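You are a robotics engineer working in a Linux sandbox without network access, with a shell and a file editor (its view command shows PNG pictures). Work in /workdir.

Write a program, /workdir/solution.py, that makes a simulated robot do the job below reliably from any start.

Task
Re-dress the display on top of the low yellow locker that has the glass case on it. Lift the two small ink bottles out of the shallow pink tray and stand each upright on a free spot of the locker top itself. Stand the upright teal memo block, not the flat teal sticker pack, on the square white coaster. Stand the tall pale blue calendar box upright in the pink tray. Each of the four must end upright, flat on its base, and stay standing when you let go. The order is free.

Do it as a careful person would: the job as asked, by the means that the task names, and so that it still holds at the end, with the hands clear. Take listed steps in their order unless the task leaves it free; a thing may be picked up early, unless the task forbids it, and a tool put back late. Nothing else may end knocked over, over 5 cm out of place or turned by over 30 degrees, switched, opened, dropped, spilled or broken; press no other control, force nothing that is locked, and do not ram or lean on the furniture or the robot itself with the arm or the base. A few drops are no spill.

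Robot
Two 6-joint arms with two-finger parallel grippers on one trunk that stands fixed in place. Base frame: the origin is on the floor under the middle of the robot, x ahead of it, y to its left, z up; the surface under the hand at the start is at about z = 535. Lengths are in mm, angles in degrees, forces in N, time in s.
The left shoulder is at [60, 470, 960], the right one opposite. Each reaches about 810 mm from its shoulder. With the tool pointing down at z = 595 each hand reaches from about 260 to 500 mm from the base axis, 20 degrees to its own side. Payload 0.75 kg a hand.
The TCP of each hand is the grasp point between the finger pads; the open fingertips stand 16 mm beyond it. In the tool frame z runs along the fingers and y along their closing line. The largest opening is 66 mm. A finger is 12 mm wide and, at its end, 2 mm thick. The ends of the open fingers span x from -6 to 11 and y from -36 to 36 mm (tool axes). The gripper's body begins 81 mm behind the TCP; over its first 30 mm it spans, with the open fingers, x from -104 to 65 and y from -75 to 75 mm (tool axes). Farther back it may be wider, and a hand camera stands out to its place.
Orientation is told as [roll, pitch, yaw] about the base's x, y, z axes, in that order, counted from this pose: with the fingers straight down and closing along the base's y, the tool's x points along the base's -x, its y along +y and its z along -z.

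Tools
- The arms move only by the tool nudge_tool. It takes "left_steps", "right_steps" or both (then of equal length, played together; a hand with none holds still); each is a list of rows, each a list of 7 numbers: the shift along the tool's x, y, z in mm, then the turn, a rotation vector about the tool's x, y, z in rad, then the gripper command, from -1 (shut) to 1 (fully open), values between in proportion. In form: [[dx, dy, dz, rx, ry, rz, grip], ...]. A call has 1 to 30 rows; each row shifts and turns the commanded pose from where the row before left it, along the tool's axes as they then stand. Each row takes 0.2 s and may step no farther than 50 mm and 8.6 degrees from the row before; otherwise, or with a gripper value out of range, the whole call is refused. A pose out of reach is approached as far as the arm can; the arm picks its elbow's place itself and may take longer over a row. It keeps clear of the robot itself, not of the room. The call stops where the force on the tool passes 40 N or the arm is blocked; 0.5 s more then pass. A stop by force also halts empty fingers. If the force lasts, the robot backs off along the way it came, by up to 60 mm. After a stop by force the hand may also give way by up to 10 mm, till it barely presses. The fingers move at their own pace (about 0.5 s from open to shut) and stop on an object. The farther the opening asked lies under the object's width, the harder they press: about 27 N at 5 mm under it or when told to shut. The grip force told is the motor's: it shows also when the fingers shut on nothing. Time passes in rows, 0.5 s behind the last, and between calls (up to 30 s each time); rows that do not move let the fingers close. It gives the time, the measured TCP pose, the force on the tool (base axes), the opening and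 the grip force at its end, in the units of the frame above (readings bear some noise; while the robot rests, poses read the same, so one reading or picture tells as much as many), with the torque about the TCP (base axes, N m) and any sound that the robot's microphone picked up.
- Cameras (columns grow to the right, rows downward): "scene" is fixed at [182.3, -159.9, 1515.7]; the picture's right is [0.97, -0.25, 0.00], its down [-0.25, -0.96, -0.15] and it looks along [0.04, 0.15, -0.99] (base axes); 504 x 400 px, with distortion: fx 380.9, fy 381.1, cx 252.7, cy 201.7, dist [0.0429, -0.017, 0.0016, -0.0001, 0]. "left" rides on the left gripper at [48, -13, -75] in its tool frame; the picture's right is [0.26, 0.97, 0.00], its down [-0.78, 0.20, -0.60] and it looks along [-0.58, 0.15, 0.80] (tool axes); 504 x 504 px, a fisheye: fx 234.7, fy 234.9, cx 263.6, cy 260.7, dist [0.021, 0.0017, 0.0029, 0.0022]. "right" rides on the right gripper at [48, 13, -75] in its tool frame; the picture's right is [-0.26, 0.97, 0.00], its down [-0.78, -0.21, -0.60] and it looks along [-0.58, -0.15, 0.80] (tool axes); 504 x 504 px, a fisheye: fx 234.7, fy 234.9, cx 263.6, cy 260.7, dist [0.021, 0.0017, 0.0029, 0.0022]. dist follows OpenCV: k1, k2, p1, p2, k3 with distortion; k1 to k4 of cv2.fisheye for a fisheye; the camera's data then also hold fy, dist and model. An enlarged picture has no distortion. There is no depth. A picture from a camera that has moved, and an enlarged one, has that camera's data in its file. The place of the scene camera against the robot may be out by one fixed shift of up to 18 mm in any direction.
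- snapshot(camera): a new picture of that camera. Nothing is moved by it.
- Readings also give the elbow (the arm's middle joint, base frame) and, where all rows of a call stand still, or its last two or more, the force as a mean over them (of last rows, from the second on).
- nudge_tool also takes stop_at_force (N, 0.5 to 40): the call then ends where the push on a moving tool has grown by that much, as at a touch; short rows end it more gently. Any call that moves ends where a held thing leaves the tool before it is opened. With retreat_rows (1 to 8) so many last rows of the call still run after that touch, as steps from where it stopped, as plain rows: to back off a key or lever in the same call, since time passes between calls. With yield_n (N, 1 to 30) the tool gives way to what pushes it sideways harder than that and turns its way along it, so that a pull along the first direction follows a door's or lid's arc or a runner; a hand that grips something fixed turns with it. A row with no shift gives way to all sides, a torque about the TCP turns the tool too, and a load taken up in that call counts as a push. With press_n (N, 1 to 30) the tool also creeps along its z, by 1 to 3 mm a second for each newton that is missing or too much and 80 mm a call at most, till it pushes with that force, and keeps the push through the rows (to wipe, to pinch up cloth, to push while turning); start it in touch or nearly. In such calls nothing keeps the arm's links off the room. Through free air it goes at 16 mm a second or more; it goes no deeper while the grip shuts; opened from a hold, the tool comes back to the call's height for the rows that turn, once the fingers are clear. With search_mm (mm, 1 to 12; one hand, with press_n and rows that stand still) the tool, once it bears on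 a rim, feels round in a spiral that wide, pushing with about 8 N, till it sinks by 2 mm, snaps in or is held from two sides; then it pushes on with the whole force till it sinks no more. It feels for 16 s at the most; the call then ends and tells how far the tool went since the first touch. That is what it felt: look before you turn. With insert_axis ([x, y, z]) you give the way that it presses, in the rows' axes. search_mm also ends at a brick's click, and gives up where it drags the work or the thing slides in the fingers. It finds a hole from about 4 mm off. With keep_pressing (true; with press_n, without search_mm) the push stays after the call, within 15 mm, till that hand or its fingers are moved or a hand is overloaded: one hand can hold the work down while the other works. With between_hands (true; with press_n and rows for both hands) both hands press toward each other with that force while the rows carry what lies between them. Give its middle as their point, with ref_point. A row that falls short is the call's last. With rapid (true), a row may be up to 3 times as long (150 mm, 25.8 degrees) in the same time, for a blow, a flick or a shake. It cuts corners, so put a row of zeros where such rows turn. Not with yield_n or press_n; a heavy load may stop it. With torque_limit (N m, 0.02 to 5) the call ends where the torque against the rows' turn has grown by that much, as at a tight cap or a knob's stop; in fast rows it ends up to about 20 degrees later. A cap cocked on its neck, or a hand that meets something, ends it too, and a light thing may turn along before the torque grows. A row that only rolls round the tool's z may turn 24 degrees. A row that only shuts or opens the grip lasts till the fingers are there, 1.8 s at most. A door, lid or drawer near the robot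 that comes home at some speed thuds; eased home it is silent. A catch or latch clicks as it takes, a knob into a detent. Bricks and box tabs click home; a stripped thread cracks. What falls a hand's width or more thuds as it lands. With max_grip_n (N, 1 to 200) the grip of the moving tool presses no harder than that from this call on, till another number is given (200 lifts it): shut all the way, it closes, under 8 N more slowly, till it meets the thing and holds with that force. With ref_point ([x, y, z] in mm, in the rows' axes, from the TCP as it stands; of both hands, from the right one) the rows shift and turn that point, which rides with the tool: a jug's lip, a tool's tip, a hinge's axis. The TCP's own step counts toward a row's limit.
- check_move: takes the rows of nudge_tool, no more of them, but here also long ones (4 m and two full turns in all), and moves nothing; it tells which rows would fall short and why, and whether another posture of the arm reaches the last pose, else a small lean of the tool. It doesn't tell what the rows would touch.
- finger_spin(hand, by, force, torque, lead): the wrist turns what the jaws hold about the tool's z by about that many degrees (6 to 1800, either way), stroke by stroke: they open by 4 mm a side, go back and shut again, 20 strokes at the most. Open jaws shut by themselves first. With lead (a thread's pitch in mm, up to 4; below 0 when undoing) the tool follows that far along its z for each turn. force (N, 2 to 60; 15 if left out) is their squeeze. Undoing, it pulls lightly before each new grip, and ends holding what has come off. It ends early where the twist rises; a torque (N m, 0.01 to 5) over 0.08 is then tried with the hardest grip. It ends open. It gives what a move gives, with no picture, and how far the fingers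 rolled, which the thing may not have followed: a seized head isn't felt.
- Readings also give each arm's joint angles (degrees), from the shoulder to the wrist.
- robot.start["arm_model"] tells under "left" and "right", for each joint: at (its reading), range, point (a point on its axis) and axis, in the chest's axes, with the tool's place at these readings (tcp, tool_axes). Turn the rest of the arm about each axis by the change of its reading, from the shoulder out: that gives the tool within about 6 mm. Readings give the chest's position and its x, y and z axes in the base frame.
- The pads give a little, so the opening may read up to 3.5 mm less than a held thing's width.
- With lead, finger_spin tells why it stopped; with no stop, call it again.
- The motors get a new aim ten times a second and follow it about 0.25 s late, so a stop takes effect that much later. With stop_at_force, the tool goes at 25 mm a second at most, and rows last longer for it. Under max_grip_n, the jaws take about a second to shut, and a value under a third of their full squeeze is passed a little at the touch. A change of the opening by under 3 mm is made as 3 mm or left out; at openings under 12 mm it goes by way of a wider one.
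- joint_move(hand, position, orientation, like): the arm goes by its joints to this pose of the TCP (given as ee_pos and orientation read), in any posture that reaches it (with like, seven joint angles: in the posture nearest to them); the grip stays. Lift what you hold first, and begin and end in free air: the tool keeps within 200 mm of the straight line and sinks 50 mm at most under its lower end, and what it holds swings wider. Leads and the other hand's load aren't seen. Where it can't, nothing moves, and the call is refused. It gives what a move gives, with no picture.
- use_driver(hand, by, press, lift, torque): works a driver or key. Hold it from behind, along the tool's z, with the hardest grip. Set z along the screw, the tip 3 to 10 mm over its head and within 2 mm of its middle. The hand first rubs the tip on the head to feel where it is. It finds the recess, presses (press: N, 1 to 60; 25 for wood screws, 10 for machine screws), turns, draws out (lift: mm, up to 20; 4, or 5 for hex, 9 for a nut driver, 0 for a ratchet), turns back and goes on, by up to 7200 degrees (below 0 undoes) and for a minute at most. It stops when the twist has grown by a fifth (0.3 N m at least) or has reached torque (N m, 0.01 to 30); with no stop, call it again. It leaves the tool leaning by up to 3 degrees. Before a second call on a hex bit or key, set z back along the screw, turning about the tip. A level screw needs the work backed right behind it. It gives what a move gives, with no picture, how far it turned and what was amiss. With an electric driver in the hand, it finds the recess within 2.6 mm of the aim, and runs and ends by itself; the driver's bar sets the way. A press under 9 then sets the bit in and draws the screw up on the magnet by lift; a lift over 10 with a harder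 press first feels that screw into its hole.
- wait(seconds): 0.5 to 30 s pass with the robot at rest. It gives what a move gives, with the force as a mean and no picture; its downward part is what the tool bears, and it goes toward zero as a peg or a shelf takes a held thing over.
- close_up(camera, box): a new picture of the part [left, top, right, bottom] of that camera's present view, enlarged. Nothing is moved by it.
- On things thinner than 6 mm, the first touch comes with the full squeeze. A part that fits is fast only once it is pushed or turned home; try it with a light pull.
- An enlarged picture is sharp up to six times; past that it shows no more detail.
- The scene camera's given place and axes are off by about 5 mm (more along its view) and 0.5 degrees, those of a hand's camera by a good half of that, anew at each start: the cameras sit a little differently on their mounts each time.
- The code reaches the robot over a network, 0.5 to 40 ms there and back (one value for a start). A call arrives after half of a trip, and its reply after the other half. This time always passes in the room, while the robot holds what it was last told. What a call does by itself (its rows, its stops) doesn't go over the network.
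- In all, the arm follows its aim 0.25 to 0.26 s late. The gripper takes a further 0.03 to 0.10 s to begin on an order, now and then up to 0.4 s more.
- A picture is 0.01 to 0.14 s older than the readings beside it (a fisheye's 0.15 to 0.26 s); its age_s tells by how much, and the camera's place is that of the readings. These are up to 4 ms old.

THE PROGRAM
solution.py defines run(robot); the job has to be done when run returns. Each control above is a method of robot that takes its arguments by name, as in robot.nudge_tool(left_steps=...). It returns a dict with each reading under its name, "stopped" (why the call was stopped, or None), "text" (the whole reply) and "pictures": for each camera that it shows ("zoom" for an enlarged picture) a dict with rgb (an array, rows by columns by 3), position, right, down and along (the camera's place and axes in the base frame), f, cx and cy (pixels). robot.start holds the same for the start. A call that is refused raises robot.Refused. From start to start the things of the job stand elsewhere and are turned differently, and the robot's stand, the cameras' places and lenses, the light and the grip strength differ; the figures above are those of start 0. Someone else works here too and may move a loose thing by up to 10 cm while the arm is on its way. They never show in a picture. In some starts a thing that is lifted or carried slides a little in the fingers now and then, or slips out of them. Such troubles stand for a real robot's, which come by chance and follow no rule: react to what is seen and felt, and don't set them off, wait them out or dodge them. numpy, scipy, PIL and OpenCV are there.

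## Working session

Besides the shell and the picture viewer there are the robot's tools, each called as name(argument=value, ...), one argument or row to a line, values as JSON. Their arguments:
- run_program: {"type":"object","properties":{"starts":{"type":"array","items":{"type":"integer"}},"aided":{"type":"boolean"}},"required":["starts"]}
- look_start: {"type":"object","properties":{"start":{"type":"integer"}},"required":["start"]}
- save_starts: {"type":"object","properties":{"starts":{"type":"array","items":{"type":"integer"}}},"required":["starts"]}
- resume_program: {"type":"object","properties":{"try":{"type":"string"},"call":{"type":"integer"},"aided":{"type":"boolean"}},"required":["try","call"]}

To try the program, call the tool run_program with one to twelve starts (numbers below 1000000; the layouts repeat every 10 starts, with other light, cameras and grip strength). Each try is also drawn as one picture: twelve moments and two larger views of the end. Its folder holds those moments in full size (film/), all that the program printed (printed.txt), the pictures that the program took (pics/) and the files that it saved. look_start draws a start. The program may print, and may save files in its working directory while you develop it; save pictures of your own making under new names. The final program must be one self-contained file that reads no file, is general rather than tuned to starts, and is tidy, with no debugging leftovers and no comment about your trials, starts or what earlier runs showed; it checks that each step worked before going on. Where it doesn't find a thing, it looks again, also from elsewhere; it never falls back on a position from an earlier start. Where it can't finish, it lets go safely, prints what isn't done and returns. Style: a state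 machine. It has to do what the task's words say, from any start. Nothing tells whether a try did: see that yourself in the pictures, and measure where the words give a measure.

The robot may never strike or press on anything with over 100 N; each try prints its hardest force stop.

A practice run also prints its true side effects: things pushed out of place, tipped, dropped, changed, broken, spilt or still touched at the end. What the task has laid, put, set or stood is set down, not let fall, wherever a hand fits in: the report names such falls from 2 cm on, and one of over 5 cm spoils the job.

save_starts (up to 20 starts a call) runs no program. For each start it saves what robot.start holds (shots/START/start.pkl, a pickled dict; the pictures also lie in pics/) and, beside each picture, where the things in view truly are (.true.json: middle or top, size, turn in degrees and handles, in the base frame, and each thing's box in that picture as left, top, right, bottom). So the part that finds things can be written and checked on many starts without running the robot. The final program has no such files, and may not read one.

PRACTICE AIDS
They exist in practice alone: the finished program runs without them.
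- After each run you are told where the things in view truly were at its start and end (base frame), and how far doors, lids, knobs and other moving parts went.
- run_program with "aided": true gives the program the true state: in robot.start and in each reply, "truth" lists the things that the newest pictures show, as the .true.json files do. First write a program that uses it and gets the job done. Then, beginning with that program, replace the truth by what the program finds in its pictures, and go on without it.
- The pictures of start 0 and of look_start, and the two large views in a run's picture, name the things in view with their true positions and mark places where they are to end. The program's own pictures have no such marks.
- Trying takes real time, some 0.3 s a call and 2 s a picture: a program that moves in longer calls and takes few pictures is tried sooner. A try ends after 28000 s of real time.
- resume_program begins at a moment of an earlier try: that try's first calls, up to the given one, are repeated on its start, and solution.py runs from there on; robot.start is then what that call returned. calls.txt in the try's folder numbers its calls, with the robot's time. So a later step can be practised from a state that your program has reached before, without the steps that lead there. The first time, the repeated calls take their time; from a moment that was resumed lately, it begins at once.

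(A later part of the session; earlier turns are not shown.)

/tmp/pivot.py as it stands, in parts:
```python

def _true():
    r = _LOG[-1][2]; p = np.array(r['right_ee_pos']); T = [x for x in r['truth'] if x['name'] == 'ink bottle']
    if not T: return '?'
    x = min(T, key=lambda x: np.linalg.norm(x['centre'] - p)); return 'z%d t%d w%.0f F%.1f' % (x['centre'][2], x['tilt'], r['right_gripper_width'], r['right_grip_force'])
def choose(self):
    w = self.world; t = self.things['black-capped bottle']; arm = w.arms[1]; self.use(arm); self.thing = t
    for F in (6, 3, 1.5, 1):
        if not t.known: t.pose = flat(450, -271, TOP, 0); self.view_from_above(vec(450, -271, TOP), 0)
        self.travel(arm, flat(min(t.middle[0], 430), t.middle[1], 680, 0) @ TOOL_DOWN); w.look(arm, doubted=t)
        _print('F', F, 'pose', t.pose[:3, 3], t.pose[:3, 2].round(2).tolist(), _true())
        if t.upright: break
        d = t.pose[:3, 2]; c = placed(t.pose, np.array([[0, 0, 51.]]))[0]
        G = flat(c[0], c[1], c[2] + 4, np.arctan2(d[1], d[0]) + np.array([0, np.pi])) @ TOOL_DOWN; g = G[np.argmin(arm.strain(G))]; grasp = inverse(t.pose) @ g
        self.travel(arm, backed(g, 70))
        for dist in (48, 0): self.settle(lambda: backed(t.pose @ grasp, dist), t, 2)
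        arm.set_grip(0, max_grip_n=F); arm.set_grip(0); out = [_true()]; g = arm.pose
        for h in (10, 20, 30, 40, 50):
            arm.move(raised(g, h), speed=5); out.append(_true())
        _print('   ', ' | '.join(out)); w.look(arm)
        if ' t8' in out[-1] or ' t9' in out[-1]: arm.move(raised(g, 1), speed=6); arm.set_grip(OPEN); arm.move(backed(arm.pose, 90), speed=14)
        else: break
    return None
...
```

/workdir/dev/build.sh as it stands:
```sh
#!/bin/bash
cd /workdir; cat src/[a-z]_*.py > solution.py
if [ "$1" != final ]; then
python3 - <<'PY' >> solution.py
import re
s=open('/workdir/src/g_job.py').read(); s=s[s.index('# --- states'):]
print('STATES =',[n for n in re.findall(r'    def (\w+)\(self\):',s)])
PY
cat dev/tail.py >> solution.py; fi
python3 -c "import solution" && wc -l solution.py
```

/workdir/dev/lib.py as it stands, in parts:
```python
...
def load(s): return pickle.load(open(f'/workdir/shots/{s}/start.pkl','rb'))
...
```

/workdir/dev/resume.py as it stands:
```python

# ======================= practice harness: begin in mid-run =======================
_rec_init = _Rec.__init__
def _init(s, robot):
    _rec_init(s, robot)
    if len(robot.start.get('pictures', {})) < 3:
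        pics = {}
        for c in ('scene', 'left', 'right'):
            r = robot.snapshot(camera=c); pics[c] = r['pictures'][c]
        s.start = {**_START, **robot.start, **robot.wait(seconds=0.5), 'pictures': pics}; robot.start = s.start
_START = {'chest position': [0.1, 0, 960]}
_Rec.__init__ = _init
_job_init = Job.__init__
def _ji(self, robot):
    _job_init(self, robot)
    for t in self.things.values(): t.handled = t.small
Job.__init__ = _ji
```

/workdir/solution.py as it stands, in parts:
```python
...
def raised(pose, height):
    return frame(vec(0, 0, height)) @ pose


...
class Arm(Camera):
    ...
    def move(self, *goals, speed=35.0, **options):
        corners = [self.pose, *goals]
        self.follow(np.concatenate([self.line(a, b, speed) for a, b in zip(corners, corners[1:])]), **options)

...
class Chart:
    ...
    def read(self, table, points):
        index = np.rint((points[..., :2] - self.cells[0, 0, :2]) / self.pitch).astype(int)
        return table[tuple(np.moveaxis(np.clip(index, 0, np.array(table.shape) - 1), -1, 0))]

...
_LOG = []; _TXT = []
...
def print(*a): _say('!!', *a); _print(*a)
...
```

```bash
cd /workdir && cat src/f_plan.py dev/tail.py
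```

```text
# ------------------------------------------------------------------ planning

BASES = {"white-capped bottle": "locker", "black-capped bottle": "locker",
         "calendar box": "tray", "memo block": "coaster"}
HOVER = 85.0  # how far behind the grasp the hand stops to look
LIFT = 29.0  # how high things are carried: well clear of the tray's rim
OVERHUNG = 80.0  # from this far behind the middle of the top, the shelf is too near


def backed(pose, distance):
    """The tool's pose drawn back along its fingers."""
    return pose @ frame(vec(0, 0, -distance))


def gaps(solid, poses, other, pose):
    """The distance of a solid at many poses from another one, where it is under 30 mm."""
    gap = other.distance(pose, placed(poses, solid.centre[None])[:, 0]) - solid.radius
    near = gap < 30
    if near.any():
        gap[near] = np.minimum(other.distance(pose, placed(poses[near], solid.skin)).min(-1),
                               solid.distance(poses[near], placed(pose, other.skin)).min(-1))
    return gap


def cheapest(costs, count):
    order = np.argsort(costs)[:count]
    return order[costs[order] < BARRED]


class Planner:
    """Chooses grasps, places and ways by their cost in reach and clearance."""

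    def __init__(self, world):
        self.world = world
        self.tried = []  # tool poses of earlier grasps, not to be repeated if there are others
        self.hurried = False  # the held thing is to be put down as near by as can be

    def crowding(self, parts, poses, ignore=None):
        """A cost for bringing these parts near anything but the ignored thing."""
        parts = [(solid, poses @ local) for solid, local in parts]
        cost = np.max([self.world.chart.crowding(placed(at, solid.skin)) for solid, at in parts], 0)
        for thing in self.world.known:
            for other in thing.hard if thing is not ignore else ():
                gap = np.min([gaps(solid, at, other, thing.pose) for solid, at in parts], 0)
                tall = placed(thing.pose, other.corners)[:, 2].max() > TOP + 20
                cost += closeness(gap, 25 if tall else 6)
        return cost

    def access(self, arm, thing, poses):
        """A cost for going in to these poses and out again with the hand open."""
        return np.max([self.crowding(arm.parts(OPEN), at, thing)
                       for at in (poses, backed(poses, 45), backed(poses, HOVER))], 0)

    def grasps(self, arm, thing):
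        """Tool poses that hold the thing by two flat sides, with a cost for being awkward."""
        body = thing.solids[0]
        corners = placed(thing.pose, body.corners)
        bottom, top = corners[:, 2].min(), corners[:, 2].max()
        height = top - (30 if top - bottom > 60 else 15)
        poses, costs = [np.zeros((0, 4, 4))], [[]]
        for axis, width in zip(thing.pose[:3, :3].T, np.ptp(body.corners, axis=0)):
            if width > OPEN - 15 or abs(axis[2]) > 0.5:
                continue
            length = np.ptp(corners @ np.cross(axis, (0, 0, 1)))
            flip, lean, skew, along, higher = grid([0, 180], np.arange(-48, 49, 6), np.arange(-12, 13, 4),
                                                   [-0.3, -0.15, 0, 0.15, 0.3], [0, 4, 9, 14])
            level = flat(*thing.middle[:2], height, np.arctan2(axis[1], axis[0]) + (flip - 90) * DEG)
            poses.append(level @ frame(vec(along * length, 0, higher), vec(0, lean * DEG, 0))
                         @ frame(turn=vec(skew * DEG, 0, 0)) @ TOOL_DOWN)
            costs.append((lean / 20) ** 2 + (skew / 2.2) ** 2 + (12 * along) ** 2 + (higher / 5) ** 2)
        poses, costs = np.concatenate(poses), np.concatenate(costs)
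        for pose in self.tried:
            costs = costs + 10 * ramp(offset(pose, poses), 25, 0)
        return poses, costs + 0.002 * offset(arm.pose, poses)

    def room(self, thing, spots, height=0):
        """How much free space the thing would have all round it at this height over these spots."""
        world = self.world
        room = [world.chart.read(world.chart.to_clutter if height else world.chart.to_doubt, spots),
                world.inland(spots) - 15]
        room += [other.solids[0].distance(other.pose, spots + (0, 0, 2)) for other in world.known
                 if other is not thing and not other.furniture and other.top > TOP + height]
        return np.min(room, 0) - np.hypot(*thing.size[:2]) / 2

    def spots(self, arm, thing):
        """Free spots on the locker top, with a cost for being far, tight or in the way of later work."""
        world = self.world
        spots = world.chart.cells[::4, ::4].reshape(-1, 3)
        spots = spots[placed(inverse(world.things["locker"].pose), spots)[:, 0] < OVERHUNG]
        room = self.room(thing, spots)
        cost = 8 * ramp(room, 40, 10) ** 2 + BARRED * (room < 10)
        reach = np.linalg.norm((spots - arm.shoulder)[:, :2], axis=1)
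        cost += 3 * ramp(reach, 450, 560) + BARRED * (reach > 590)
        home = world.things[BASES[thing.name]]
        aim = thing if self.hurried or home.furniture or not home.known else home
        cost += np.linalg.norm(spots - aim.pose[:3, 3], axis=1) / (25 if self.hurried else 100)
        lanes = np.linspace(vec(*thing.pose[:2, 3], TOP), spots, 9)[1:]
        cost += 10 * ramp(self.room(thing, lanes, LIFT).min(0), 10, -40)
        for name in ("calendar box", "memo block"):
            other, base = world.things[name], world.things[BASES[name]]
            if other is not thing and other.known and base.known:
                spin = (heading(base.pose) - heading(other.pose) + np.pi / 2) % np.pi - np.pi / 2
                end = flat(*base.pose[:3, 3], heading(other.pose) + spin)
                sweep = between(other.pose, end, spin, np.linspace(0, 1, 12))
                cost += 16 * ramp(other.solids[0].distance(sweep, spots + (0, 0, 30)).min(0), 55, 25)
        best = cheapest(cost, 200)
        spots, cost = spots[best], cost[best]
        for other in world.known:
            if thing.small and other.small and other is not thing and other.bottom > TOP + 2 and len(best):
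                lanes = np.linspace(other.pose[:3, 3], spots, 9)  # that bottle will need a spot and a way, too
                near = np.linalg.norm(lanes[:, None] - spots[:, None], axis=-1).min(0)
                cost = cost + (cost - cost[0] + 14 * ramp(near, 90, 55)).min(1)
        return spots, cost

    def goals(self, arm, thing, base):
        """Upright poses for the thing on this base, with their costs."""
        if base.furniture:
            spots, costs = self.spots(arm, thing)
            index, yaw = grid(np.arange(len(spots)), heading(thing.pose) + np.arange(0, 360, 30) * DEG)
            return frame(spots[index], vec(0, 0, yaw)), costs[index]
        yaw = np.arange(0, 360, 180 if base.name == "tray" else 45) * DEG
        return base.pose @ flat(0, 0, 4, yaw), 0.5 * np.abs(np.sin(2 * yaw))

    def pairs(self, arm, thing, base, grasps, costs, slack=0):
        """The cheapest pairs of one of these grasps and a goal, the best first: costs, grasps, goals."""
        goals, goal_costs = self.goals(arm, thing, base)
        i, j = grid(np.arange(len(grasps)), np.arange(len(goals)))
        totals = np.full(len(i), BARRED)
        if len(i):
            ends = goals[j] @ inverse(thing.pose) @ grasps[i]
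            twist = np.abs(arm.joints(ends)[:, 5] - arm.joints(grasps)[i, 5])
            costs = costs[i] + goal_costs[j] + arm.strain(ends) + (0.6 if thing.small else 2) * twist
            order = cheapest(costs, 3000)
            for batch in (order[k:k + 150] for k in range(0, len(order), 150)):
                if costs[batch[0]] < totals.min() + slack:
                    totals[batch] = costs[batch] + self.access(arm, thing, ends[batch])
        best = cheapest(totals, 400)
        return totals[best], grasps[i[best]], goals[j[best]]

    def pick(self, thing, base):
        """The best arm and grasp for taking the thing to this base."""
        plans = []
        for arm in self.world.arms:
            grasps, costs = self.grasps(arm, thing)
            if not len(grasps):
                continue
            costs = costs + np.maximum(arm.strain(grasps), arm.strain(backed(grasps, HOVER)))
            if not thing.upright:
                costs += BARRED * (np.abs(thing.pose[:3, 2] @ grasps[:, :3, 2].T + 0.7) > 0.25)
            best = cheapest(costs, 1200)
            if not len(best):
                continue
            grasps, costs = grasps[best], costs[best] + self.access(arm, thing, grasps[best])
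            costs += closeness(np.min([gaps(solid, grasps, own, thing.pose)
                                       for solid in arm.body for own in thing.hard], 0), 15)
            best = cheapest(costs, 500)
            if base.furniture:  # there are many spots, so a few unlike grasps will do
                best = best[unlike(grasps[best], 12)[:24]]
            costs, grasps, _ = self.pairs(arm, thing, base, grasps[best], costs[best])
            plans += zip(costs[:1], [arm], grasps)
        return min(plans, key=lambda plan: plan[0], default=(BARRED, None, None))

    def delivery(self, arm, base):
        """The goal on this base for the held thing that is cheapest with the way there counted in."""
        thing, best, least = arm.load, None, BARRED
        costs, _, goals = self.pairs(arm, thing, base, arm.pose[None], np.zeros(1), slack=10)
        for k in unlike(goals, 45)[:8]:
            over = raised(goals[k], TOP + LIFT - goals[k, 2, 3]) @ inverse(thing.hold)
            cost = costs[k] + self.route(arm, over, least - costs[k] - 2)[0]
            if cost < least:
                best, least = goals[k], cost
        return best

    def refuge(self, arm):
        """A level place close by for the held thing and the corners of a low way there, if there is one."""
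        thing, world = arm.load, self.world
        x, y, spin = grid(*[np.arange(-56, 57, 7)] * 2, np.array([0, -20, 20]) * DEG)
        spots = thing.pose[:3, 3] + vec(x, y, 0)
        goals = flat(spots[:, 0], spots[:, 1], world.floor(spots), heading(thing.pose) + spin)
        feet = world.floor(placed(goals, block(0.7 * thing.size[0], thing.size[1] + 6, 0)))
        ends = goals @ inverse(thing.hold)
        costs = np.hypot(x, y) / 4 + 10 * np.abs(spin) + BARRED * (np.ptp(feet, axis=1) > 1)
        costs += self.risk(arm, raised(ends, 5)) + self.access(arm, thing, ends)
        best, least = (None, None), BARRED / 10
        for k, height in itertools.product(cheapest(costs, 12), (10, 21) if thing.pose[2, 2] > 0.7 else ()):
            way = [raised(arm.pose, max(0, TOP + height - thing.bottom)),
                   raised(ends[k], TOP + height - goals[k, 2, 3])]
            cost = costs[k] + height / 2 + self.risk(arm, arm.line(*way, 15)).max()
            if cost < least:
                best, least = (goals[k], way), cost
        return best

    def risk(self, arm, poses):
        """A cost for passing through these poses with the hand as it is, and with what it holds."""
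        load = [(solid, arm.load.hold) for solid in arm.load.hard] if arm.load else []
        cost = arm.strain(poses) + self.crowding(arm.parts() + load, poses, arm.load)
        if arm.load:
            cost += closeness(self.world.inland((poses @ arm.load.hold)[:, :3, 3]) - 12, 35)
        return cost

    def route(self, arm, goal, budget=BARRED):
        """Cost and corners of a clear way to the goal: straight if it can be, else round or over things."""
        start = arm.pose
        ends = self.risk(arm, np.array([start, goal]))
        across = np.cross(unit((goal - start)[:3, 3]), (0, 0, 1))
        options = sorted(
            (lift / (3.5 if arm.load else 25) + abs(aside) / 40 + 0.3 * (along != 0.5) + (share != along),
             lift, aside, along, share)
            for lift in (0, 15, 45, 95, 150, 215) for aside in (0, -45, 45, -90, 90, -140, 140)
            for along in (0.5, 0.25, 0.75) for share in (along, 0.0, 1.0))
        best, least = None, min(budget, BARRED / 2) + (ends[0] >= BARRED) * ends[0]
        for cost, lift, aside, along, share in options:
            if cost + ends.max() >= least:
                break
            height = max(start[2, 3], goal[2, 3]) + lift
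            first, last = (raised(pose, height - pose[2, 3]) for pose in (start, goal))
            via = between(first, last, arm.spin(first, last), np.array([share]))[0]
            via[:3, 3] = (first + along * (last - first))[:3, 3] + aside * across
            corners = [start, first] + ([via] if aside or share != along else []) + [last, goal]
            corners = [b for a, b in zip(corners, corners[1:]) if offset(a, b) > 0.01] or [goal]
            way = np.concatenate([arm.line(a, b, 30) for a, b in zip([start] + corners, corners)])
            cost += self.risk(arm, way).max()
            if cost < least:
                best, least = corners, cost
        return (least - (ends[0] >= BARRED) * ends[0], best) if best and ends[1] < BARRED else (BARRED, None)


# ======================= development logging =======================
import pickle as _pk, time as _tm, traceback as _tb
_LOG = []; _TXT = []
def _say(*a): _TXT.append(' '.join(str(x) for x in a))
np.set_printoptions(precision=1, suppress=True, linewidth=200)
_D = np.array([1, 1, 1, 1 / DEG, 1 / DEG, 1 / DEG])
class _Rec:
    def __init__(s, robot): s._r = robot; s.start = robot.start; s.Refused = robot.Refused
    def __getattr__(s, name):
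        def call(**k):
            r = getattr(s._r, name)(**k); d = {a: b for a, b in r.items() if a != 'text'}
            _LOG.append((name, k, d)); return r
        return call
def _wrap(cls, name, after):
    f = getattr(cls, name)
    def g(self, *a, **k):
        t = _tm.process_time(); r = f(self, *a, **k); after(self, r, _tm.process_time() - t, *a, **k); return r
    g.__name__ = name; setattr(cls, name, g)
def _look(w, r, dt, cam, view, *a, **k):
    _say('#%d look' % len(_LOG), cam.name[0], '%.1fs' % dt, difference(cam.read, cam.pose) * _D, ' '.join('%s %d/%d' % (t.name[:3], t.sighting * 100, t.visible * 100) for t in w.known if t.visible > .1),
         *['hold %s' % (difference(np.eye(4), a.load.hold) * _D) for a in w.arms if a.load])
    _LOG[-1][2]['args'] = (bool(len(a[0])), a[1].name if a[1] else None)
    _LOG[-1][2]['belief'] = dict(view=view.pose, error=cam.error, things={t.name: (t.pose, t.sighting) for t in w.known})
def _follow(a, r, dt, poses, **k):
    d = _LOG[-1][2]
    _say('#%d  move' % len(_LOG), a.name[0], len(poses), poses[-1][:3, 3], 'err', difference(poses[-1], a.pose) * _D, 'F', np.array(d[a.name + '_ft_force']), 'w', a.opening)
def _pick(p, r, dt, thing, base):
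    _say('pick', thing.name, '%.1fs cost %.1f' % (dt, r[0]), *([r[1].name, 'at', thing.pose[:3, 3], 'tool z', r[2][:3, 2].round(2).tolist(), 'q', r[1].joints(r[2]) / DEG] if r[0] < BARRED else []))
_wrap(World, 'digest', _look); _wrap(Arm, 'follow', _follow); _wrap(Planner, 'pick', _pick)
_wrap(World, 'put', lambda w, r, dt, t, p: _say('  put', t.name, p[:3, 3], 'yaw %.0f up %.2f' % (np.arctan2(p[1, 0], p[0, 0]) / DEG, p[2, 2]), ''))
_wrap(Planner, 'route', lambda p, r, dt, arm, goal, *a: _say('  route %.1fs cost %.0f' % (dt, r[0]), *[c[:3, 3].round() for c in r[1] or ()]))
def _state(name):
    f = getattr(Job, name)
    def g(self): _say('==', name); return f(self)
    g.__name__ = name; setattr(Job, name, g)
for _n in STATES: _state(_n)
_print = print
def print(*a): _say('!!', *a); _print(*a)
def run(robot):
    job = Job(_Rec(robot))
    try: job.run()
    except Exception: _say(_tb.format_exc()); _print(_tb.format_exc())
    for t in job.world.known: _say('end', t.name, t.pose[:3, 3], '%.0f' % (np.arctan2(t.pose[1, 0], t.pose[0, 0]) / DEG))
    open('log.txt', 'w').write('\n'.join(_TXT) + '\n')
    _pk.dump(dict(start=dict(robot.start), log=_LOG, chart=(job.world.chart.seen, job.world.chart.bare)), open('log.pkl', 'wb'))
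```

```bash
cd /workdir && cat src/g_job.py
```

```text
# ------------------------------------------------------------- state machine

ATTEMPTS = 7  # for each thing
TROUBLES = 25  # in all
LEG = 50.0  # how far a thing is carried between two looks
EMPTY = 5.0  # fingers this close together hold nothing
SLIDE = 13.0  # a thing that has moved this far in the fingers is taken anew
TRAY_INSIDE = (66.0, 51.0)  # half length and half width


class Job:
    """Each state does one step, checks it, and returns the next state."""

    def __init__(self, robot):
        self.world = World(robot)
        self.planner = Planner(self.world)
        self.things = self.world.things
        self.attempts = dict.fromkeys(BASES, 0)
        self.troubles = self.rounds = 0
        self.setbacks = 0  # troubles since the present thing was taken
        self.arm = self.thing = self.base = None
        self.grasp = None  # the tool's pose in the thing's frame
        self.goal = None  # the thing's pose in its base's frame
        self.first_hold = None  # how it sat in the fingers when it was taken
        self.trusted_hold = self.trusted_width = None  # how it sat when the present move was planned

    def run(self):
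        state = self.survey
        while state:
            try:
                state = state()
            except (Trouble, self.world.robot.Refused) as trouble:
                print(f"{state.__name__}: {trouble}")
                self.troubles += 1
                state = self.recover if self.troubles < TROUBLES + 5 else None
        for name in self.undone():
            print(f"Not done: the {name} does not stand on the {BASES[name]}.")

    # --- checks

    def stands(self, thing):
        """Whether the thing has been stood upright where it is to end."""
        base = self.things[BASES[thing.name]]
        if not (thing.known and base.known) or thing.dropped or self.world.holder(thing):
            return False
        if thing.pose[2, 2] < np.cos(3.2 * DEG):
            return False
        foot = placed(thing.pose, block(*thing.size[:2], 0))
        if base.furniture:
            others = [other for other in self.world.known if other is not thing and not other.furniture]
            return self.world.inland(foot).min() > 10 and all(
                other.solids[0].distance(other.pose, foot + (0, 0, 2)).min() > 4 for other in others)
        limits = TRAY_INSIDE if base.name == "tray" else (49.0, 49.0)
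        return (np.abs(placed(inverse(base.pose), foot)[:, :2]) < np.add(limits, 1)).all()

    def undone(self):
        return [name for name in BASES if not self.stands(self.things[name])]

    def missing(self):
        needed = [*BASES, *BASES.values(), "tall glass", "low glass"]
        return [thing for thing in self.things.values() if thing.name in needed and not thing.known]

    def agenda(self):
        """The things that can be taken on now: the bottles first, from right to left."""
        ready = [self.things[name] for name in self.undone()
                 if self.things[name].known and self.things[BASES[name]].known
                 and self.attempts[name] < ATTEMPTS and not self.in_the_way(self.things[BASES[name]])]
        return sorted(ready, key=lambda thing: thing.pose[1, 3] if thing.small else np.inf)

    def trust_hold(self):
        self.world.refresh()
        self.trusted_hold, self.trusted_width = self.thing.hold, self.arm.opening

    def confirm(self, thing):
        """Check the last picture, and the fingers if they hold the thing."""
        if not self.world.holder(thing):
            if not thing.in_sight:
                raise Trouble(f"the {thing.name} is not seen where it should be")
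        elif ((thing.evidence < 0 and not thing.steady) or offset(self.trusted_hold, thing.hold) > SLIDE
              or abs(self.arm.opening - self.trusted_width) > 3.5):
            raise Trouble(f"the {thing.name} does not sit in the fingers as it did")

    def in_the_way(self, base):
        """Whether a thing that belongs elsewhere is on this base."""
        others = [self.things[name] for name in BASES if BASES[name] != base.name]
        return not base.furniture and any(
            gaps(other.solids[0], other.pose[None], base.solids[0], base.pose)[0] < 0
            if other.known else base.name == "tray" and "bottle" in other.name for other in others)

    # --- moves

    def travel(self, arm, goal):
        """Go by a clear way; with a load, in short legs and with a look at it between them."""
        self.world.refresh()
        corners = self.planner.route(arm, goal)[1]
        if not corners:
            raise Trouble(f"there is no clear way for the {arm.name} hand")
        if not arm.load:
            return arm.move(*corners)
        stops = []
        for a, b in zip([arm.pose] + corners, corners):
            legs = int(offset(a, b) / LEG) + 1
            stops += list(between(a, b, arm.spin(a, b), np.arange(1, legs + 1) / legs))
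        for stop in stops[:-1]:
            if offset(arm.pose, stop) > 12:
                arm.move(stop, speed=14)
                self.world.look(arm)
                self.confirm(arm.load)
        arm.move(goal, speed=14)

    def park(self, arm):
        goal = frame((300, 450 * arm.side, 850)) @ TOOL_DOWN
        if offset(arm.pose, goal) < 40:
            return
        if self.things["locker"].known:
            self.travel(arm, goal)
        else:  # the shelf may be close, so draw straight back before rising
            back = frame((min(0, 390 - arm.pose[0, 3]), 0, 0)) @ arm.pose
            arm.move(back, raised(back, max(0, goal[2, 3] - back[2, 3])), goal)

    def use(self, arm):
        for other in self.world.arms:
            if other is not arm:
                self.park(other)
        self.arm = arm

    def view_from_above(self, spot, turn):
        """Look down at this spot with the nearer hand, from above everything on the locker."""
        arm = min(self.world.arms, key=lambda arm: np.linalg.norm(arm.shoulder - spot))
        self.use(arm)
        self.travel(arm, flat(np.clip(spot[0], 290, 380), spot[1], 790, turn * DEG) @ TOOL_DOWN)
        self.world.look(arm, self.things.values())

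    def settle(self, target, watched, tolerance=2.0):
        """Go to target(), which follows what the pictures show, till the hand is there."""
        for _ in range(4):
            self.arm.reach(target())
            self.world.look(self.arm, doubted=watched)
            self.confirm(watched)
            error = offset(self.arm.pose, target())
            if error < tolerance or error > 25:
                break
        return error < 2 * tolerance

    def above(self, height):
        """The tool's pose that holds the thing this high over its goal."""
        return raised(self.base.pose @ self.goal, height) @ inverse(self.thing.hold)

    def hover(self, height):
        if not self.settle(lambda: self.above(height), self.thing):
            raise Trouble(f"the {self.thing.name} could not be lined up over the {self.base.name}")

    def face_base(self, over):
        """Go to this pose, or beside it where the held thing does not hide its base, and look."""
        arm = self.arm
        ahead, aside = unit(over[:3, 0] * (1, 1, 0)), unit(over[:3, 1] * (1, 1, 0)) * arm.side
        shifts = [25 * aside, -45 * ahead, 60 * aside, -60 * aside, 0 * aside]
        poses = frame(shifts[-1:] if self.base.furniture else shifts) @ over
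        costs = self.planner.risk(arm, poses) + 3 * np.arange(len(poses))
        for pose in poses[cheapest(costs, 4)]:
            self.travel(arm, pose)
            self.world.look(arm, doubted=None if self.base.furniture else self.base)
            self.confirm(self.thing)
            if self.base.furniture or self.base.in_sight:
                return
        raise Trouble(f"the place on the {self.base.name} cannot be seen")

    # --- states

    def survey(self):
        """Clear the view and find everything, from more places as long as something is missing."""
        for arm in self.world.arms:
            self.park(arm)
        self.world.look(self.world.scene, self.things.values())
        for turn, y in ((0, -100), (0, 150), (40, -300), (-40, 300), (70, -50), (-70, 50)):
            missing = self.missing()
            if not missing or (abs(turn) > 40 and not {t.name for t in missing} & {*BASES, *BASES.values()}):
                break
            guess = missing[0].pose
            if guess is None and "bottle" in missing[0].name:
                guess = self.things["tray"].pose
            self.view_from_above(vec(340, y, TOP) if guess is None or abs(turn) == 40 else guess[:3, 3], turn)
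        return self.choose

    def choose(self):
        """Take on the first thing that can be done now, by way of a free spot if need be."""
        self.planner.hurried = False
        for thing in self.agenda() if self.troubles < TROUBLES else ():
            for base in dict.fromkeys((self.things[BASES[thing.name]], self.things["locker"])):
                cost, arm, grasp = self.planner.pick(thing, base)
                if cost < BARRED:
                    self.attempts[thing.name] += 1
                    self.thing, self.base, self.grasp = thing, base, inverse(thing.pose) @ grasp
                    self.use(arm)
                    return self.approach
            print(f"No safe grasp for the {thing.name} as it is seen to stand.")
        return self.finish

    def approach(self):
        """Go in by steps, looking each time; plan anew if the thing is no longer where it was."""
        arm, thing = self.arm, self.thing
        planned = thing.pose
        self.planner.tried.append(planned @ self.grasp)
        hovers = backed(planned @ self.grasp, HOVER + np.array([40, 20, 0]))
        self.travel(arm, hovers[np.argmin(self.planner.risk(arm, hovers) + (0, 4, 8))])
        self.world.look(arm, doubted=thing)
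        self.confirm(thing)
        for distance in (48, 0):
            grasp = (thing.pose @ self.grasp)[None]
            if offset(planned, thing.pose) > 20 or self.planner.access(arm, thing, grasp)[0] >= BARRED:
                return self.choose
            if not self.settle(lambda: backed(thing.pose @ self.grasp, distance), thing, 2.5):
                raise Trouble(f"the fingers could not be set round the {thing.name}")
        return self.take

    def take(self):
        """Close the fingers and feel that they hold the thing."""
        arm, thing = self.arm, self.thing
        thing.handled = True
        arm.set_grip(0)
        if not thing.fits(arm.opening):
            raise Trouble(f"the fingers closed to {arm.opening} mm, not on the {thing.name}")
        self.world.attach(arm, thing)
        self.world.look(arm)
        self.first_hold, self.setbacks, thing.dropped = thing.hold, 0, False
        return self.lift

    def lift(self):
        """Raise the thing to carrying height and see that it came along."""
        arm, thing = self.arm, self.thing
        self.trust_hold()
        arm.reach(raised(arm.pose, max(0, TOP + LIFT - thing.bottom)))
        self.world.look(arm)
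        self.confirm(thing)
        self.trust_hold()
        return self.carry

    def carry(self):
        """Bring the thing over its place, and again if that is found to have changed."""
        arm, thing, base = self.arm, self.thing, self.base
        for _ in range(4):
            goal = self.planner.delivery(arm, base)
            if goal is None:
                raise Trouble(f"the {thing.name} cannot be brought to the {base.name} in this grasp")
            self.goal = inverse(base.pose) @ goal
            foreseen = self.planner.access(arm, thing, self.above(0)[None])[0]
            self.face_base(self.above(LIFT + TOP - goal[2, 3]))
            if self.in_the_way(base):
                raise Trouble(f"the {base.name} is not free")
            if (offset(goal, base.pose @ self.goal) < 15
                    and self.planner.access(arm, thing, self.above(0)[None])[0] < foreseen + 5
                    and (not base.furniture or self.planner.room(thing, goal[None, :3, 3])[0] > 8)):
                return self.line_up
        raise Trouble(f"the place for the {thing.name} keeps changing")

    def line_up(self):
        """Bring the thing right over its place, still clear of any rim."""
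        self.arm.move(self.above(LIFT + TOP - (self.base.pose @ self.goal)[2, 3]), speed=12)
        self.hover(18)
        return self.set_down

    def set_down(self):
        """Lower the thing in small steps till the arm no longer follows."""
        arm, thing = self.arm, self.thing
        self.hover(6)
        stalls = 0
        for _ in range(6):
            before = arm.pose[2, 3]
            height = before - self.above(0)[2, 3]
            arm.move(self.above(height - 4), speed=3)
            if before - arm.pose[2, 3] < 2.7:
                stalls += 1
                if height < (5 if stalls == 1 else 8):
                    return self.release
                if stalls > 1:
                    break
        raise Trouble(f"the {thing.name} did not come to rest on the {self.base.name}")

    def put_down(self):
        """Lower the thing where it is till it rests."""
        arm = self.arm
        for _ in range(60):
            before = arm.pose[2, 3]
            arm.move(raised(arm.pose, -5), speed=4)
            if before - arm.pose[2, 3] < 2:
                break
        return self.release

    def release(self):
        """Open, draw back, and see that the thing stands."""
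        arm, thing = self.arm, self.thing
        arm.set_grip(OPEN)
        self.world.detach(arm)
        arm.move(backed(arm.pose, HOVER + 15), speed=14)
        self.world.look(arm, doubted=thing)
        self.confirm(thing)
        return self.choose

    def recover(self):
        """Feel whether the thing is still in hand."""
        if self.arm is None:
            return self.survey
        if self.arm.load:
            self.arm.set_grip(0)
            if self.arm.opening > EMPTY and self.setbacks < 7:
                return self.try_again
            self.thing.dropped = True
        return self.back_off

    def try_again(self):
        """Go on with the thing in hand, unless it has slid far or the trouble comes back."""
        arm, thing = self.arm, self.thing
        self.setbacks += 1
        self.world.look(arm)
        if self.setbacks > 5 or (thing.evidence < 0 and not thing.fits(arm.opening)):
            return self.put_down
        if self.setbacks > 3 or offset(self.first_hold, thing.hold) > SLIDE or not thing.fits(arm.opening):
            return self.set_aside
        if self.setbacks > 2:
            self.base, self.planner.hurried = self.things["locker"], True
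        return self.lift

    def set_aside(self):
        """Bring the thing low over the nearest level place, to be stood there and taken anew."""
        arm, locker = self.arm, self.things["locker"]
        self.trust_hold()
        goal, way = self.planner.refuge(arm)
        if goal is None:
            self.base, self.planner.hurried = locker, True
            return self.lift if self.setbacks < 5 else self.put_down
        self.base, self.goal = locker, inverse(locker.pose) @ goal
        arm.move(*way, speed=7)
        return self.set_down

    def back_off(self):
        """Get clear with the hand open, and give up what is no longer seen where it was."""
        arm = self.arm
        if arm.opening > EMPTY:
            arm.set_grip(OPEN)
        self.world.detach(arm)
        if arm.pose[2, 3] < 740:
            arm.move(backed(arm.pose, 80), speed=14)
        arm.set_grip(OPEN)
        self.world.look(arm, doubted=self.thing)
        for sought in (self.thing, self.base):
            if sought and not sought.furniture and not sought.in_sight:
                sought.known = False
        return self.survey

    def finish(self):
        """With the hands clear, see once more that everything stands; go on if it does not."""
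        for arm in self.world.arms:
            self.park(arm)
        self.world.look(self.world.scene, self.things.values())
        self.rounds += 1
        for name in {*BASES, *BASES.values()} - {"locker"}:
            self.things[name].known &= self.things[name].evidence > -0.15
        if not self.undone() or self.rounds > 3 or self.troubles >= TROUBLES:
            return None
        return self.inspect

    def inspect(self):
        """Look at what is not done from near by, and from another side each time."""
        for thing in self.agenda():
            self.view_from_above(thing.middle, (-35, 0, 35)[self.rounds % 3])
            thing.known = thing.in_sight
        return self.survey


def run(robot):
    Job(robot).run()
```

```bash
cd /workdir && python3 - <<'E'
s=open('/tmp/pivot.py').read()
a=s.index('def _true'); b=s.index('def choose')
s=s[:a]+'''def _true():
    r = next((l[2] for l in _LOG[::-1] if 'right_ee_pos' in l[2]), None); tr = next((l[2]['truth'] for l in _LOG[::-1] if 'truth' in l[2]), [])
    if r is None: return '?'
    p = np.array(r['right_ee_pos']); T = [x for x in tr if x['name'] == 'ink bottle']
    if not T: return '?'
    x = min(T, key=lambda x: np.linalg.norm(np.array(x['centre']) - p)); return 'z%d t%d w%.0f F%.1f' % (x['centre'][2], x.get('tilt', -1), r['right_gripper_width'], r['right_grip_force'])
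'''+s[b:]
s=s.replace("arm.move(raised(g, h), speed=5); out.append(_true())","arm.move(raised(g, h), speed=5); w.robot.snapshot(camera='right'); out.append(_true())")
open('/tmp/pivot.py','w').write(s)
E
python3 - <<'E'
import pickle
d=pickle.load(open('/workdir/runs/014_start40/log.pkl','rb'))
for n,k,r in d['log'][-3:]:
    print(n,list(r.keys()))
    for x in r.get('truth',[]):
        if x['name']=='ink bottle': print(x)
E
dev/build.sh; cat dev/resume.py /tmp/pivot.py >> solution.py
```

```text
snapshot ['stopped', 'taken', 'truth', 'pictures', 'args', 'belief']
{'name': 'ink bottle', 'centre': [481.0, -285.0, 552.0], 'size': [42.0, 34.0, 56.0], 'yaw': 62.0, 'tilt': 90, 'foot_top_z': [535.0, 569.0]}
{'name': 'ink bottle', 'centre': [357.0, -122.0, 567.0], 'size': [42.0, 34.0, 56.0], 'yaw': -166.0, 'tilt': 0, 'foot_top_z': [539.0, 595.0]}
nudge_tool ['stopped', 'time', 'left_ee_pos', 'left_orientation', 'left_ft_force', 'left_mean force', 'left_wrist_torque', 'left_gripper_width', 'left_grip_force', 'left_joint angles', 'left_elbow', 'right_ee_pos', 'right_orientation', 'right_ft_force', 'right_mean force', 'right_wrist_torque', 'right_gripper_width', 'right_grip_force', 'right_joint angles', 'right_elbow', "right joints allow a turn about the tool's z of", 'chest position', 'chest axes', 'truth', 'pictures']
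{'name': 'ink bottle', 'centre': [481.0, -285.0, 552.0], 'size': [42.0, 34.0, 56.0], 'yaw': 62.0, 'tilt': 90, 'foot_top_z': [535.0, 569.0]}
{'name': 'ink bottle', 'centre': [357.0, -122.0, 567.0], 'size': [42.0, 34.0, 56.0], 'yaw': -166.0, 'tilt': 0, 'foot_top_z': [539.0, 595.0]}
snapshot ['stopped', 'taken', 'truth', 'pictures', 'args', 'belief']
{'name': 'ink bottle', 'centre': [481.0, -285.0, 552.0], 'size': [42.0, 34.0, 56.0], 'yaw': 62.0, 'tilt': 90, 'foot_top_z': [535.0, 569.0]}
{'name': 'ink bottle', 'centre': [357.0, -122.0, 567.0], 'size': [42.0, 34.0, 56.0], 'yaw': -166.0, 'tilt': 0, 'foot_top_z': [539.0, 595.0]}
1776 solution.py
```

resume_program(
  try="013_start40",
  call=141,
  aided=true,
)

```text
start 40: the program ran to its end; ended at 886 s after 241 calls; force stops 0; side effects: ink tipped; picture: runs/015_start40/film.png
truly, at the start (base frame, mm): ink bottle middle [375.0, -190.0, 567.0], turned -166.0 degrees; near locker top top [370.0, -190.0, 535.0], turned -90.0 degrees; ink bottle middle [357.0, -122.0, 567.0], turned -166.0 degrees; memo block middle [470.0, 173.0, 585.0], turned 67.0 degrees; coaster middle [270.0, 66.0, 537.0], turned -160.0 degrees; boxed desk calendar middle [297.0, -354.0, 590.0], turned 4.0 degrees; nib drying tray middle [366.0, -156.0, 542.0], turned -76.0 degrees; candy pouch middle [605.0, -262.0, 750.0], turned -91.0 degrees; enamel pin box middle [440.0, -490.0, 574.0], turned -88.0 degrees; enamel pin box middle [360.0, -490.0, 554.0], turned -91.0 degrees; candy pouch middle [671.0, -267.0, 750.0], turned -91.0 degrees; wooden bookmark middle [470.0, 35.0, 640.0], turned -90.0 degrees; wooden bookmark middle [473.0, 35.0, 640.0], turned -90.0 degrees; wooden bookmark middle [476.0, 35.0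, 640.0], turned -90.0 degrees; glass display case lid middle [409.0, -630.0, 633.0], turned to -0.0 degrees (shut 0.0, open 100.0); enamel pin box middle [390.0, -580.0, 571.0], turned -85.0 degrees
truly, at the end (base frame, mm): ink bottle middle [481.0, -285.0, 552.0], turned 62.0 degrees; near locker top top [370.0, -190.0, 535.0], turned -90.0 degrees; ink bottle middle [357.0, -122.0, 567.0], turned -166.0 degrees; memo block middle [470.0, 173.0, 585.0], turned 67.0 degrees; coaster middle [270.0, 66.0, 537.0], turned -160.0 degrees; boxed desk calendar middle [297.0, -354.0, 590.0], turned 4.0 degrees; nib drying tray middle [366.0, -156.0, 542.0], turned -76.0 degrees; candy pouch middle [605.0, -262.0, 750.0], turned -91.0 degrees; enamel pin box middle [440.0, -490.0, 574.0], turned -88.0 degrees; wooden bookmark middle [519.0, -74.0, 633.0], turned -90.0 degrees; wooden bookmark middle [521.0, -74.0, 632.0], turned -90.0 degrees; wooden bookmark middle [524.0, -74.0, 633.0], turned -90.0 degrees; candy pouch middle [604.0, -134.0, 750.0], turned -89.0 degrees; display glass middle [490.0, -74.0, 573.0], turned 0.0 degrees; candy pouch middle [671.0, -267.0, 750.0], turned -91.0 degrees; enamel pin box middle [360.0, -490.0, 554.0], turned -91.0 degrees
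truly, parts that move: glass display case lid turns from 0 (shut) to 100 (open) degrees: -0 at the start, -0 to -0 on the way, -0 at the end
for the right hand
F 6 pose [ 450.7 -273.6  552. ] [0.89, -0.45, 0.0] z552 t90 w66 F0.0
choose: there is no clear way for the right hand
F 6 pose [ 450.7 -273.5  552. ] [0.89, -0.45, 0.0] z552 t90 w66 F0.0
choose: there is no clear way for the right hand
F 6 pose [ 450.8 -273.5  551.9] [0.89, -0.45, 0.0] z552 t90 w66 F0.1
choose: there is no clear way for the right hand
F 6 pose [ 450.8 -273.5  551.9] [0.89, -0.45, 0.0] z552 t90 w66 F0.0
choose: there is no clear way for the right hand
F 6 pose [ 450.8 -273.5  551.9] [0.89, -0.45, 0.0] z552 t90 w66 F0.0
choose: there is no clear way for the right hand
F 6 pose [ 450.8 -273.5  551.9] [0.89, -0.45, 0.0] z552 t90 w66 F0.0
choose: there is no clear way for the right hand
F 6 pose [ 450.7 -273.5  551.9] [0.89, -0.45, 0.0] z552 t90 w66 F0.0
choose: there is no clear way for the right hand
F 6 pose [ 450.8 -273.4  551.9] [0.89, -0.45, 0.0] z552 t90 w66 F0.2
choose: there is no clear way for the right hand
F 6 pose [ 450.8 -273.5  551.9] [0.89, -0.45, 0.0] z552 t90 w66 F0.1
choose: there is no clear way for the right hand
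F 6 pose [ 450.8 -273.5  551.9] [0.89, -0.45, 0.0] z552 t90 w66 F0.1
choose: there is no clear way for the right hand
F 6 pose [ 450.8 -273.6  551.9] [0.89, -0.45, 0.0] z552 t90 w66 F0.1
choose: there is no clear way for the right hand
F 6 pose [ 450.8 -273.5  551.9] [0.89, -0.45, 0.0] z552 t90 w66 F0.0
choose: there is no clear way for the right hand
F 6 pose [ 450.8 -273.5  551.9] [0.89, -0.45, 0.0] z552 t90 w66 F0.1
choose: there is no clear way for the right hand
F 6 pose [ 450.8 -273.5  551.9] [0.89, -0.45, 0.0] z552 t90 w66 F0.0
choose: there is no clear way for the right hand
F 6 pose [ 450.8 -273.5  551.9] [0.89, -0.45, 0.0] z552 t90 w66 F0.0
choose: there is no clear way for the right hand
F 6 pose [ 450.8 -273.6  551.9] [0.89, -0.45, 0.0] z552 t90 w66 F0.1
choose: there is no clear way for the right hand
F 6 pose [ 450.8 -273.5  551.9] [0.89, -0.45, 0.0] z552 t90 w66 F0.1
choose: there is no clear way for the right hand
F 6 pose [ 450.8 -273.5  551.9] [0.89, -0.45, 0.0] z552 t90 w66 F0.0
choose: there is no clear way for the right hand
F 6 pose [ 450.8 -273.5  551.9] [0.89, -0.45, 0.0] z552 t90 w66 F0.0
choose: there is no clear way for the right hand
Not done: the white-capped bottle does not stand on the locker.
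Not done: the black-capped bottle does not stand on the locker.
Not done: the calendar box does not stand on the tray.
Not done: the memo block does not stand on the coaster.
```

```bash
cd /workdir && cat dev/t_lying.py dev/knock.py dev/ed.py; sed -n 1,40p dev/t_plan.py; cat dev/env.py
```

```text
src=open('/workdir/dev/t_plan.py').read().split("if __name__")[0]; exec(src)
import multiprocessing as mp
def case(a):
    s,k=a; rng=np.random.default_rng(s*100+k); w=world(s); P=Planner(w); t=w.things['white-capped bottle']; t.handled=True; tr=w.things['tray']; o=w.things['black-capped bottle']
    for arm in w.arms: arm.locate()
    for _ in range(500):
        p=tr.pose[:3,3]+np.r_[rng.uniform(-130,130,2),0]; p[2]=w.floor(p[None])[0]; yaw=rng.uniform(0,6.28); t.pose=flat(*p,yaw)@t.rests()[1+(rng.random()<.3)]
        if all(gaps(s_,t.pose[None],h,x.pose)[0]>(-.5 if x is tr else 3) for x in w.known if x is not t and not x.furniture for h in x.hard for s_ in t.hard) and w.inland(p[None])[0]>40 and w.chart.read(w.chart.to_clutter,p)>40 and p[0]-w.things['locker'].pose[0,3]<100: break
    t0=time.process_time(); cost,arm,g=P.pick(t,w.things['locker']); d=t.pose[:3,2]
    out=dict(s=s,p=p,dir=np.degrees(np.arctan2(d[1],d[0])),cost=cost,tray=p[2]>536,dt=time.process_time()-t0,ok=False)
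    if cost<BARRED:
        out['arm']=arm.name; out['lean']=np.degrees(np.arccos(-g[2,2])); r0=P.route(arm,backed(g,HOVER))[0]
        arm.read=g; arm.locate(); arm.opening=41 if abs(t.pose[2,1])>.5 else 33; w.attach(arm,t); arm.read=raised(g,TOP+LIFT-t.bottom); arm.locate(); w.refresh()
        goal=P.delivery(arm,w.things['locker'])
        if goal is not None:
            out['ok']=r0<BARRED; out['up']=goal[2,2]>.9; out['rc']=P.route(arm,raised(goal,TOP+LIFT-goal[2,3])@inverse(t.hold))[0]
    return out
if __name__=='__main__':
    with mp.Pool(2) as p: R=p.map(case,[(s,k) for s in range(10) for k in range(int(sys.argv[1]))])
    pickle.dump(R,open('/tmp/ly.pkl','wb'))
    print('pick',np.mean([r['cost']<BARRED for r in R]),'ok',np.mean([r['ok'] for r in R]),'upright at once',np.mean([r.get('up',False) for r in R]),'in tray',np.mean([r['ok'] for r in R if r['tray']]),'costs',np.percentile([r['cost'] for r in R if r['ok']],[10,50,90]),'dt',np.mean([r['dt'] for r in R]))
    for lo in range(-180,180,45):
        Q=[r for r in R if lo<=r['dir']<lo+45]; print(lo,'%d/%d'%(sum(r['ok'] for r in Q),len(Q)),end=' | ')

# ======================= practice harness: tip each bottle over once =======================
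_release = Job.release; _knocked = set()
def release(self):
    arm, thing = self.arm, self.thing
    if not thing.small or thing.name in _knocked or not self.base.furniture or self.world.floor(thing.pose[None, :3, 3])[0] > TOP:
        return _release(self)
    _knocked.add(thing.name); _say('== KNOCK')
    arm.set_grip(OPEN); self.world.detach(arm); arm.move(backed(arm.pose, 70), speed=14); arm.set_grip(0)
    rng = np.random.default_rng(int(abs(self.world.robot.start['left_ee_pos'][0]) * 10) + len(_knocked))
    p = thing.pose[:3, 3]; dirs = np.array([thing.pose[:3, 0], -thing.pose[:3, 0], thing.pose[:3, 1], -thing.pose[:3, 1]])
    room = np.minimum(self.planner.room(thing, p + 50 * dirs), self.planner.room(thing, p - 25 * dirs, 20))
    d = dirs[np.argmax(np.minimum(room, 5) + rng.random(4) * 4 + (0, 0, 1, 1))]
    def at(s, z):
        T = arm.pose.copy(); T[:3, 3] = p + s * d + (0, 0, z) - 16 * T[:3, 2]; return T
    arm.move(at(-32, 75), at(-32, 45), speed=12); arm.reach(at(-32, 46)); arm.move(at(28, 44), speed=10); arm.move(at(10, 70), speed=12)
    thing.dropped = True
    raise Trouble('knocked over for practice')
Job.release = release
if PHOTOS:
    _back_off = Job.back_off; _shot = set()
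    def back_off(self):
        arm, thing = self.arm, self.thing
        if thing.dropped and thing.name not in _shot:
            _shot.add(thing.name); arm.move(backed(arm.pose, 80), speed=14); arm.set_grip(OPEN); self.world.look(arm)
            T = [x for x in _LOG[-1][2]['truth'] if x['name'] == 'ink bottle']; tr = [x for x in _LOG[-1][2]['truth'] if 'tray' in x['name']]
            c = thing.pose[:3, 3]; keep = thing.pose
            for dx, dy, z, turn in ((0, 0, 150, 0), (-40, 30, 110, 50), (0, -30, 200, -50), (-30, 0, 90, -10)):
                g = flat(min(c[0] + dx, 440), c[1] + dy, TOP + z, turn * DEG) @ TOOL_DOWN
                try: self.travel(arm, g)
                except Trouble: continue
                thing.known = False; self.world.look(arm); thing.known = True
            self.park(arm); thing.known = False; self.world.look(self.world.scene)
            thing.pose = None; self.attempts[thing.name] = 99
            if len(_shot) == 2: return None
            return self.choose
        return _back_off(self)
    Job.back_off = back_off
def sub(f,a,b):
    s=open('/workdir/src/'+f).read(); assert s.count(a)==1,(f,s.count(a),a); open('/workdir/src/'+f,'w').write(s.replace(a,b))
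def span(f,a,z,b):
    """replace from a up to (not including) z"""
    s=open('/workdir/src/'+f).read(); i=s.index(a); j=s.index(z,i+1) if z else len(s); open('/workdir/src/'+f,'w').write(s[:i]+b+s[j:])
exec(open('/workdir/dev/env.py').read())
def world(s):
    st=load(s); w=World(Fake(st)); L=LAY[str(s%10)]; top=[t for t in L if 'top' in t][0]['top']; nb=0
    for x in L:
        n=NAMES.get(x['name'])
        if n=='bottle': n=('white','black')[nb]+'-capped bottle'; nb+=1
        if n: w.put(w.things[n],flat(*x['centre'][:2],x['foot_top_z'][0],x['yaw']*DEG))
    for n,c in (('teal sticker pack',(13,356)),('pink sticker pack',(41,473)),('tall glass',(90,225)),('low glass',(120,116)),('locker',(40,-7))):
        w.put(w.things[n],flat(top[0]+c[0],top[1]+c[1],TOP,0))
    C=Chart.cells; free=(C[...,1]>top[1]-240)|(np.abs(C[...,0]-top[0]-40)>105)
    w.chart.to_clutter=4*cv2.distanceTransform(free.astype(np.uint8),cv2.DIST_L2,3); w.chart.to_doubt=w.chart.to_clutter; w.chart.to_unknown=w.chart.to_clutter*0+999
    for a in w.arms: a.read=frame((300,450*a.side,850))@TOOL_DOWN
    return w
if __name__=='__main__':
  for s in range(10):
    w=world(s); P=Planner(w); out=[]
    for n in BASES:
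        t,b=w.things[n],w.things[BASES[n]]; t0=time.time(); cost,arm,g=P.pick(t,b)
        if cost>=BARRED: out.append(n[:3]+' NONE'); continue
        r1=P.route(arm,backed(g,HOVER+40)); arm.read=g; arm.opening=40; w.attach(arm,t); arm.read=raised(g,LIFT); w.refresh()
        goal=P.pair(arm,t,b,arm.pose[None],np.zeros(1))[2]; end=goal@inverse(t.hold)
        r2=P.route(arm,raised(end,LIFT)); arm.read=end; w.detach(arm); arm.read=backed(end,100); arm.opening=66
        h=inverse(t.pose)@end
        out.append('%s %s c%.0f lean%.0f skew%.0f r%d,%d z%d %.0fs'%(n[:3],arm.name[0],cost,np.degrees(np.arccos(-g[2,2])),np.degrees(np.arcsin(g[2,1])),len(r1),len(r2),max(c[2,3] for c in r2)-end[2,3],time.time()-t0)+(' %s'%goal[:2,3] if b.furniture else ''))
    print(s,' | '.join(out))
import sys,time; sys.path.insert(0,'/workdir/dev')
from lib import *
exec(''.join(open(f).read() for f in sorted(glob.glob('/workdir/src/[a-z]_*.py'))))
np.set_printoptions(precision=1,suppress=True,linewidth=200)
LAY=json.load(open('/workdir/dev/layouts.json'))
NAMES={'nib drying tray':'tray','coaster':'coaster','memo block':'memo block','boxed desk calendar':'calendar box','ink bottle':'bottle'}
def yawof(T): return np.degrees(np.arctan2(T[1,0],T[0,0]))
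def errs(w,L):
    out={}
    for t in w.things.values():
        c=[x for x in L if NAMES.get(x['name'],'?') in t.name and 'glass' not in t.name]
        if not c: continue
        if not t.known: out[t.name]=None; continue
        x=min(c,key=lambda x:np.linalg.norm(np.array(x['centre'][:2])-t.pose[:2,3])); per=np.degrees(t.period)
        out[t.name]=np.r_[t.pose[:2,3]-x['centre'][:2],(yawof(t.pose)-x['yaw']+per/2)%per-per/2]
    return out
def drawn(w,view,k=1.5,screens=False,gamma=1):
    im=cv2.resize((255*(view.rgb[:,:,::-1]/255)**gamma).astype(np.uint8),None,fx=k,fy=k,interpolation=cv2.INTER_CUBIC)
    items=[(s,t.pose,(0,0,255) if t.sighting>=.5 else (255,0,255)) for t in w.known for s in t.shown]
    if screens: items+=[(s,p,(0,255,0)) for s,p,g in view.screens]
    for s,T,col in items:
        P,o,rim=s.outline(T,view.eye)
        if s.colour=='yellow': rim[:]=True
        u,v=view.project(P[rim])
        for a,b in zip(u,v):
            if abs(a)<1e4 and abs(b)<1e4: cv2.circle(im,(int((a+.5)*k),int((b+.5)*k)),1,col,-1)
    return im
def sheet(ims,cols,path='/workdir/view/o.png'):
    h=max(i.shape[0] for i in ims);w=max(i.shape[1] for i in ims);rows=-(-len(ims)//cols)
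    o=np.zeros((rows*h,cols*w,3),np.uint8)
    for n,i in enumerate(ims): o[n//cols*h:n//cols*h+i.shape[0],n%cols*w:n%cols*w+i.shape[1]]=i
    cv2.imwrite(path,o)
class Fake:
    def __init__(s,start): s.start=start
def replay(run,upto):
    """World as believed after call `upto` of a logged run"""
    run=glob.glob(f'/workdir/runs/{run}')[0]; D=pickle.load(open(run+'/log.pkl','rb')); w=World(Fake(D['start'])); cams={c.name:c for c in [w.scene,*w.arms]}
    for name,k,r in D['log'][:upto]:
        if name!='snapshot':
            for a in w.arms: a.take(r)
            continue
        b=r['belief']; cam=cams[k['camera']]; v=View(r['pictures'][k['camera']]); known=w.known
        cam.error=b['error'] if 'error' in b else np.r_[difference(cam.read,b['view']@inverse(cam.mount)),np.zeros(len(cam.error)-6)]; cam.locate()
        for t in w.things.values():
            t.known=t.name in b['things']
            if t.known: t.pose=b['things'][t.name][0]
            if t.known and t not in known and not t.furniture: w.chart.forget(t)
        w.aim(cam,v)
        if w.things['locker'].known: w.chart.add(v,w.known,w.inland(Chart.cells))
    return w
```

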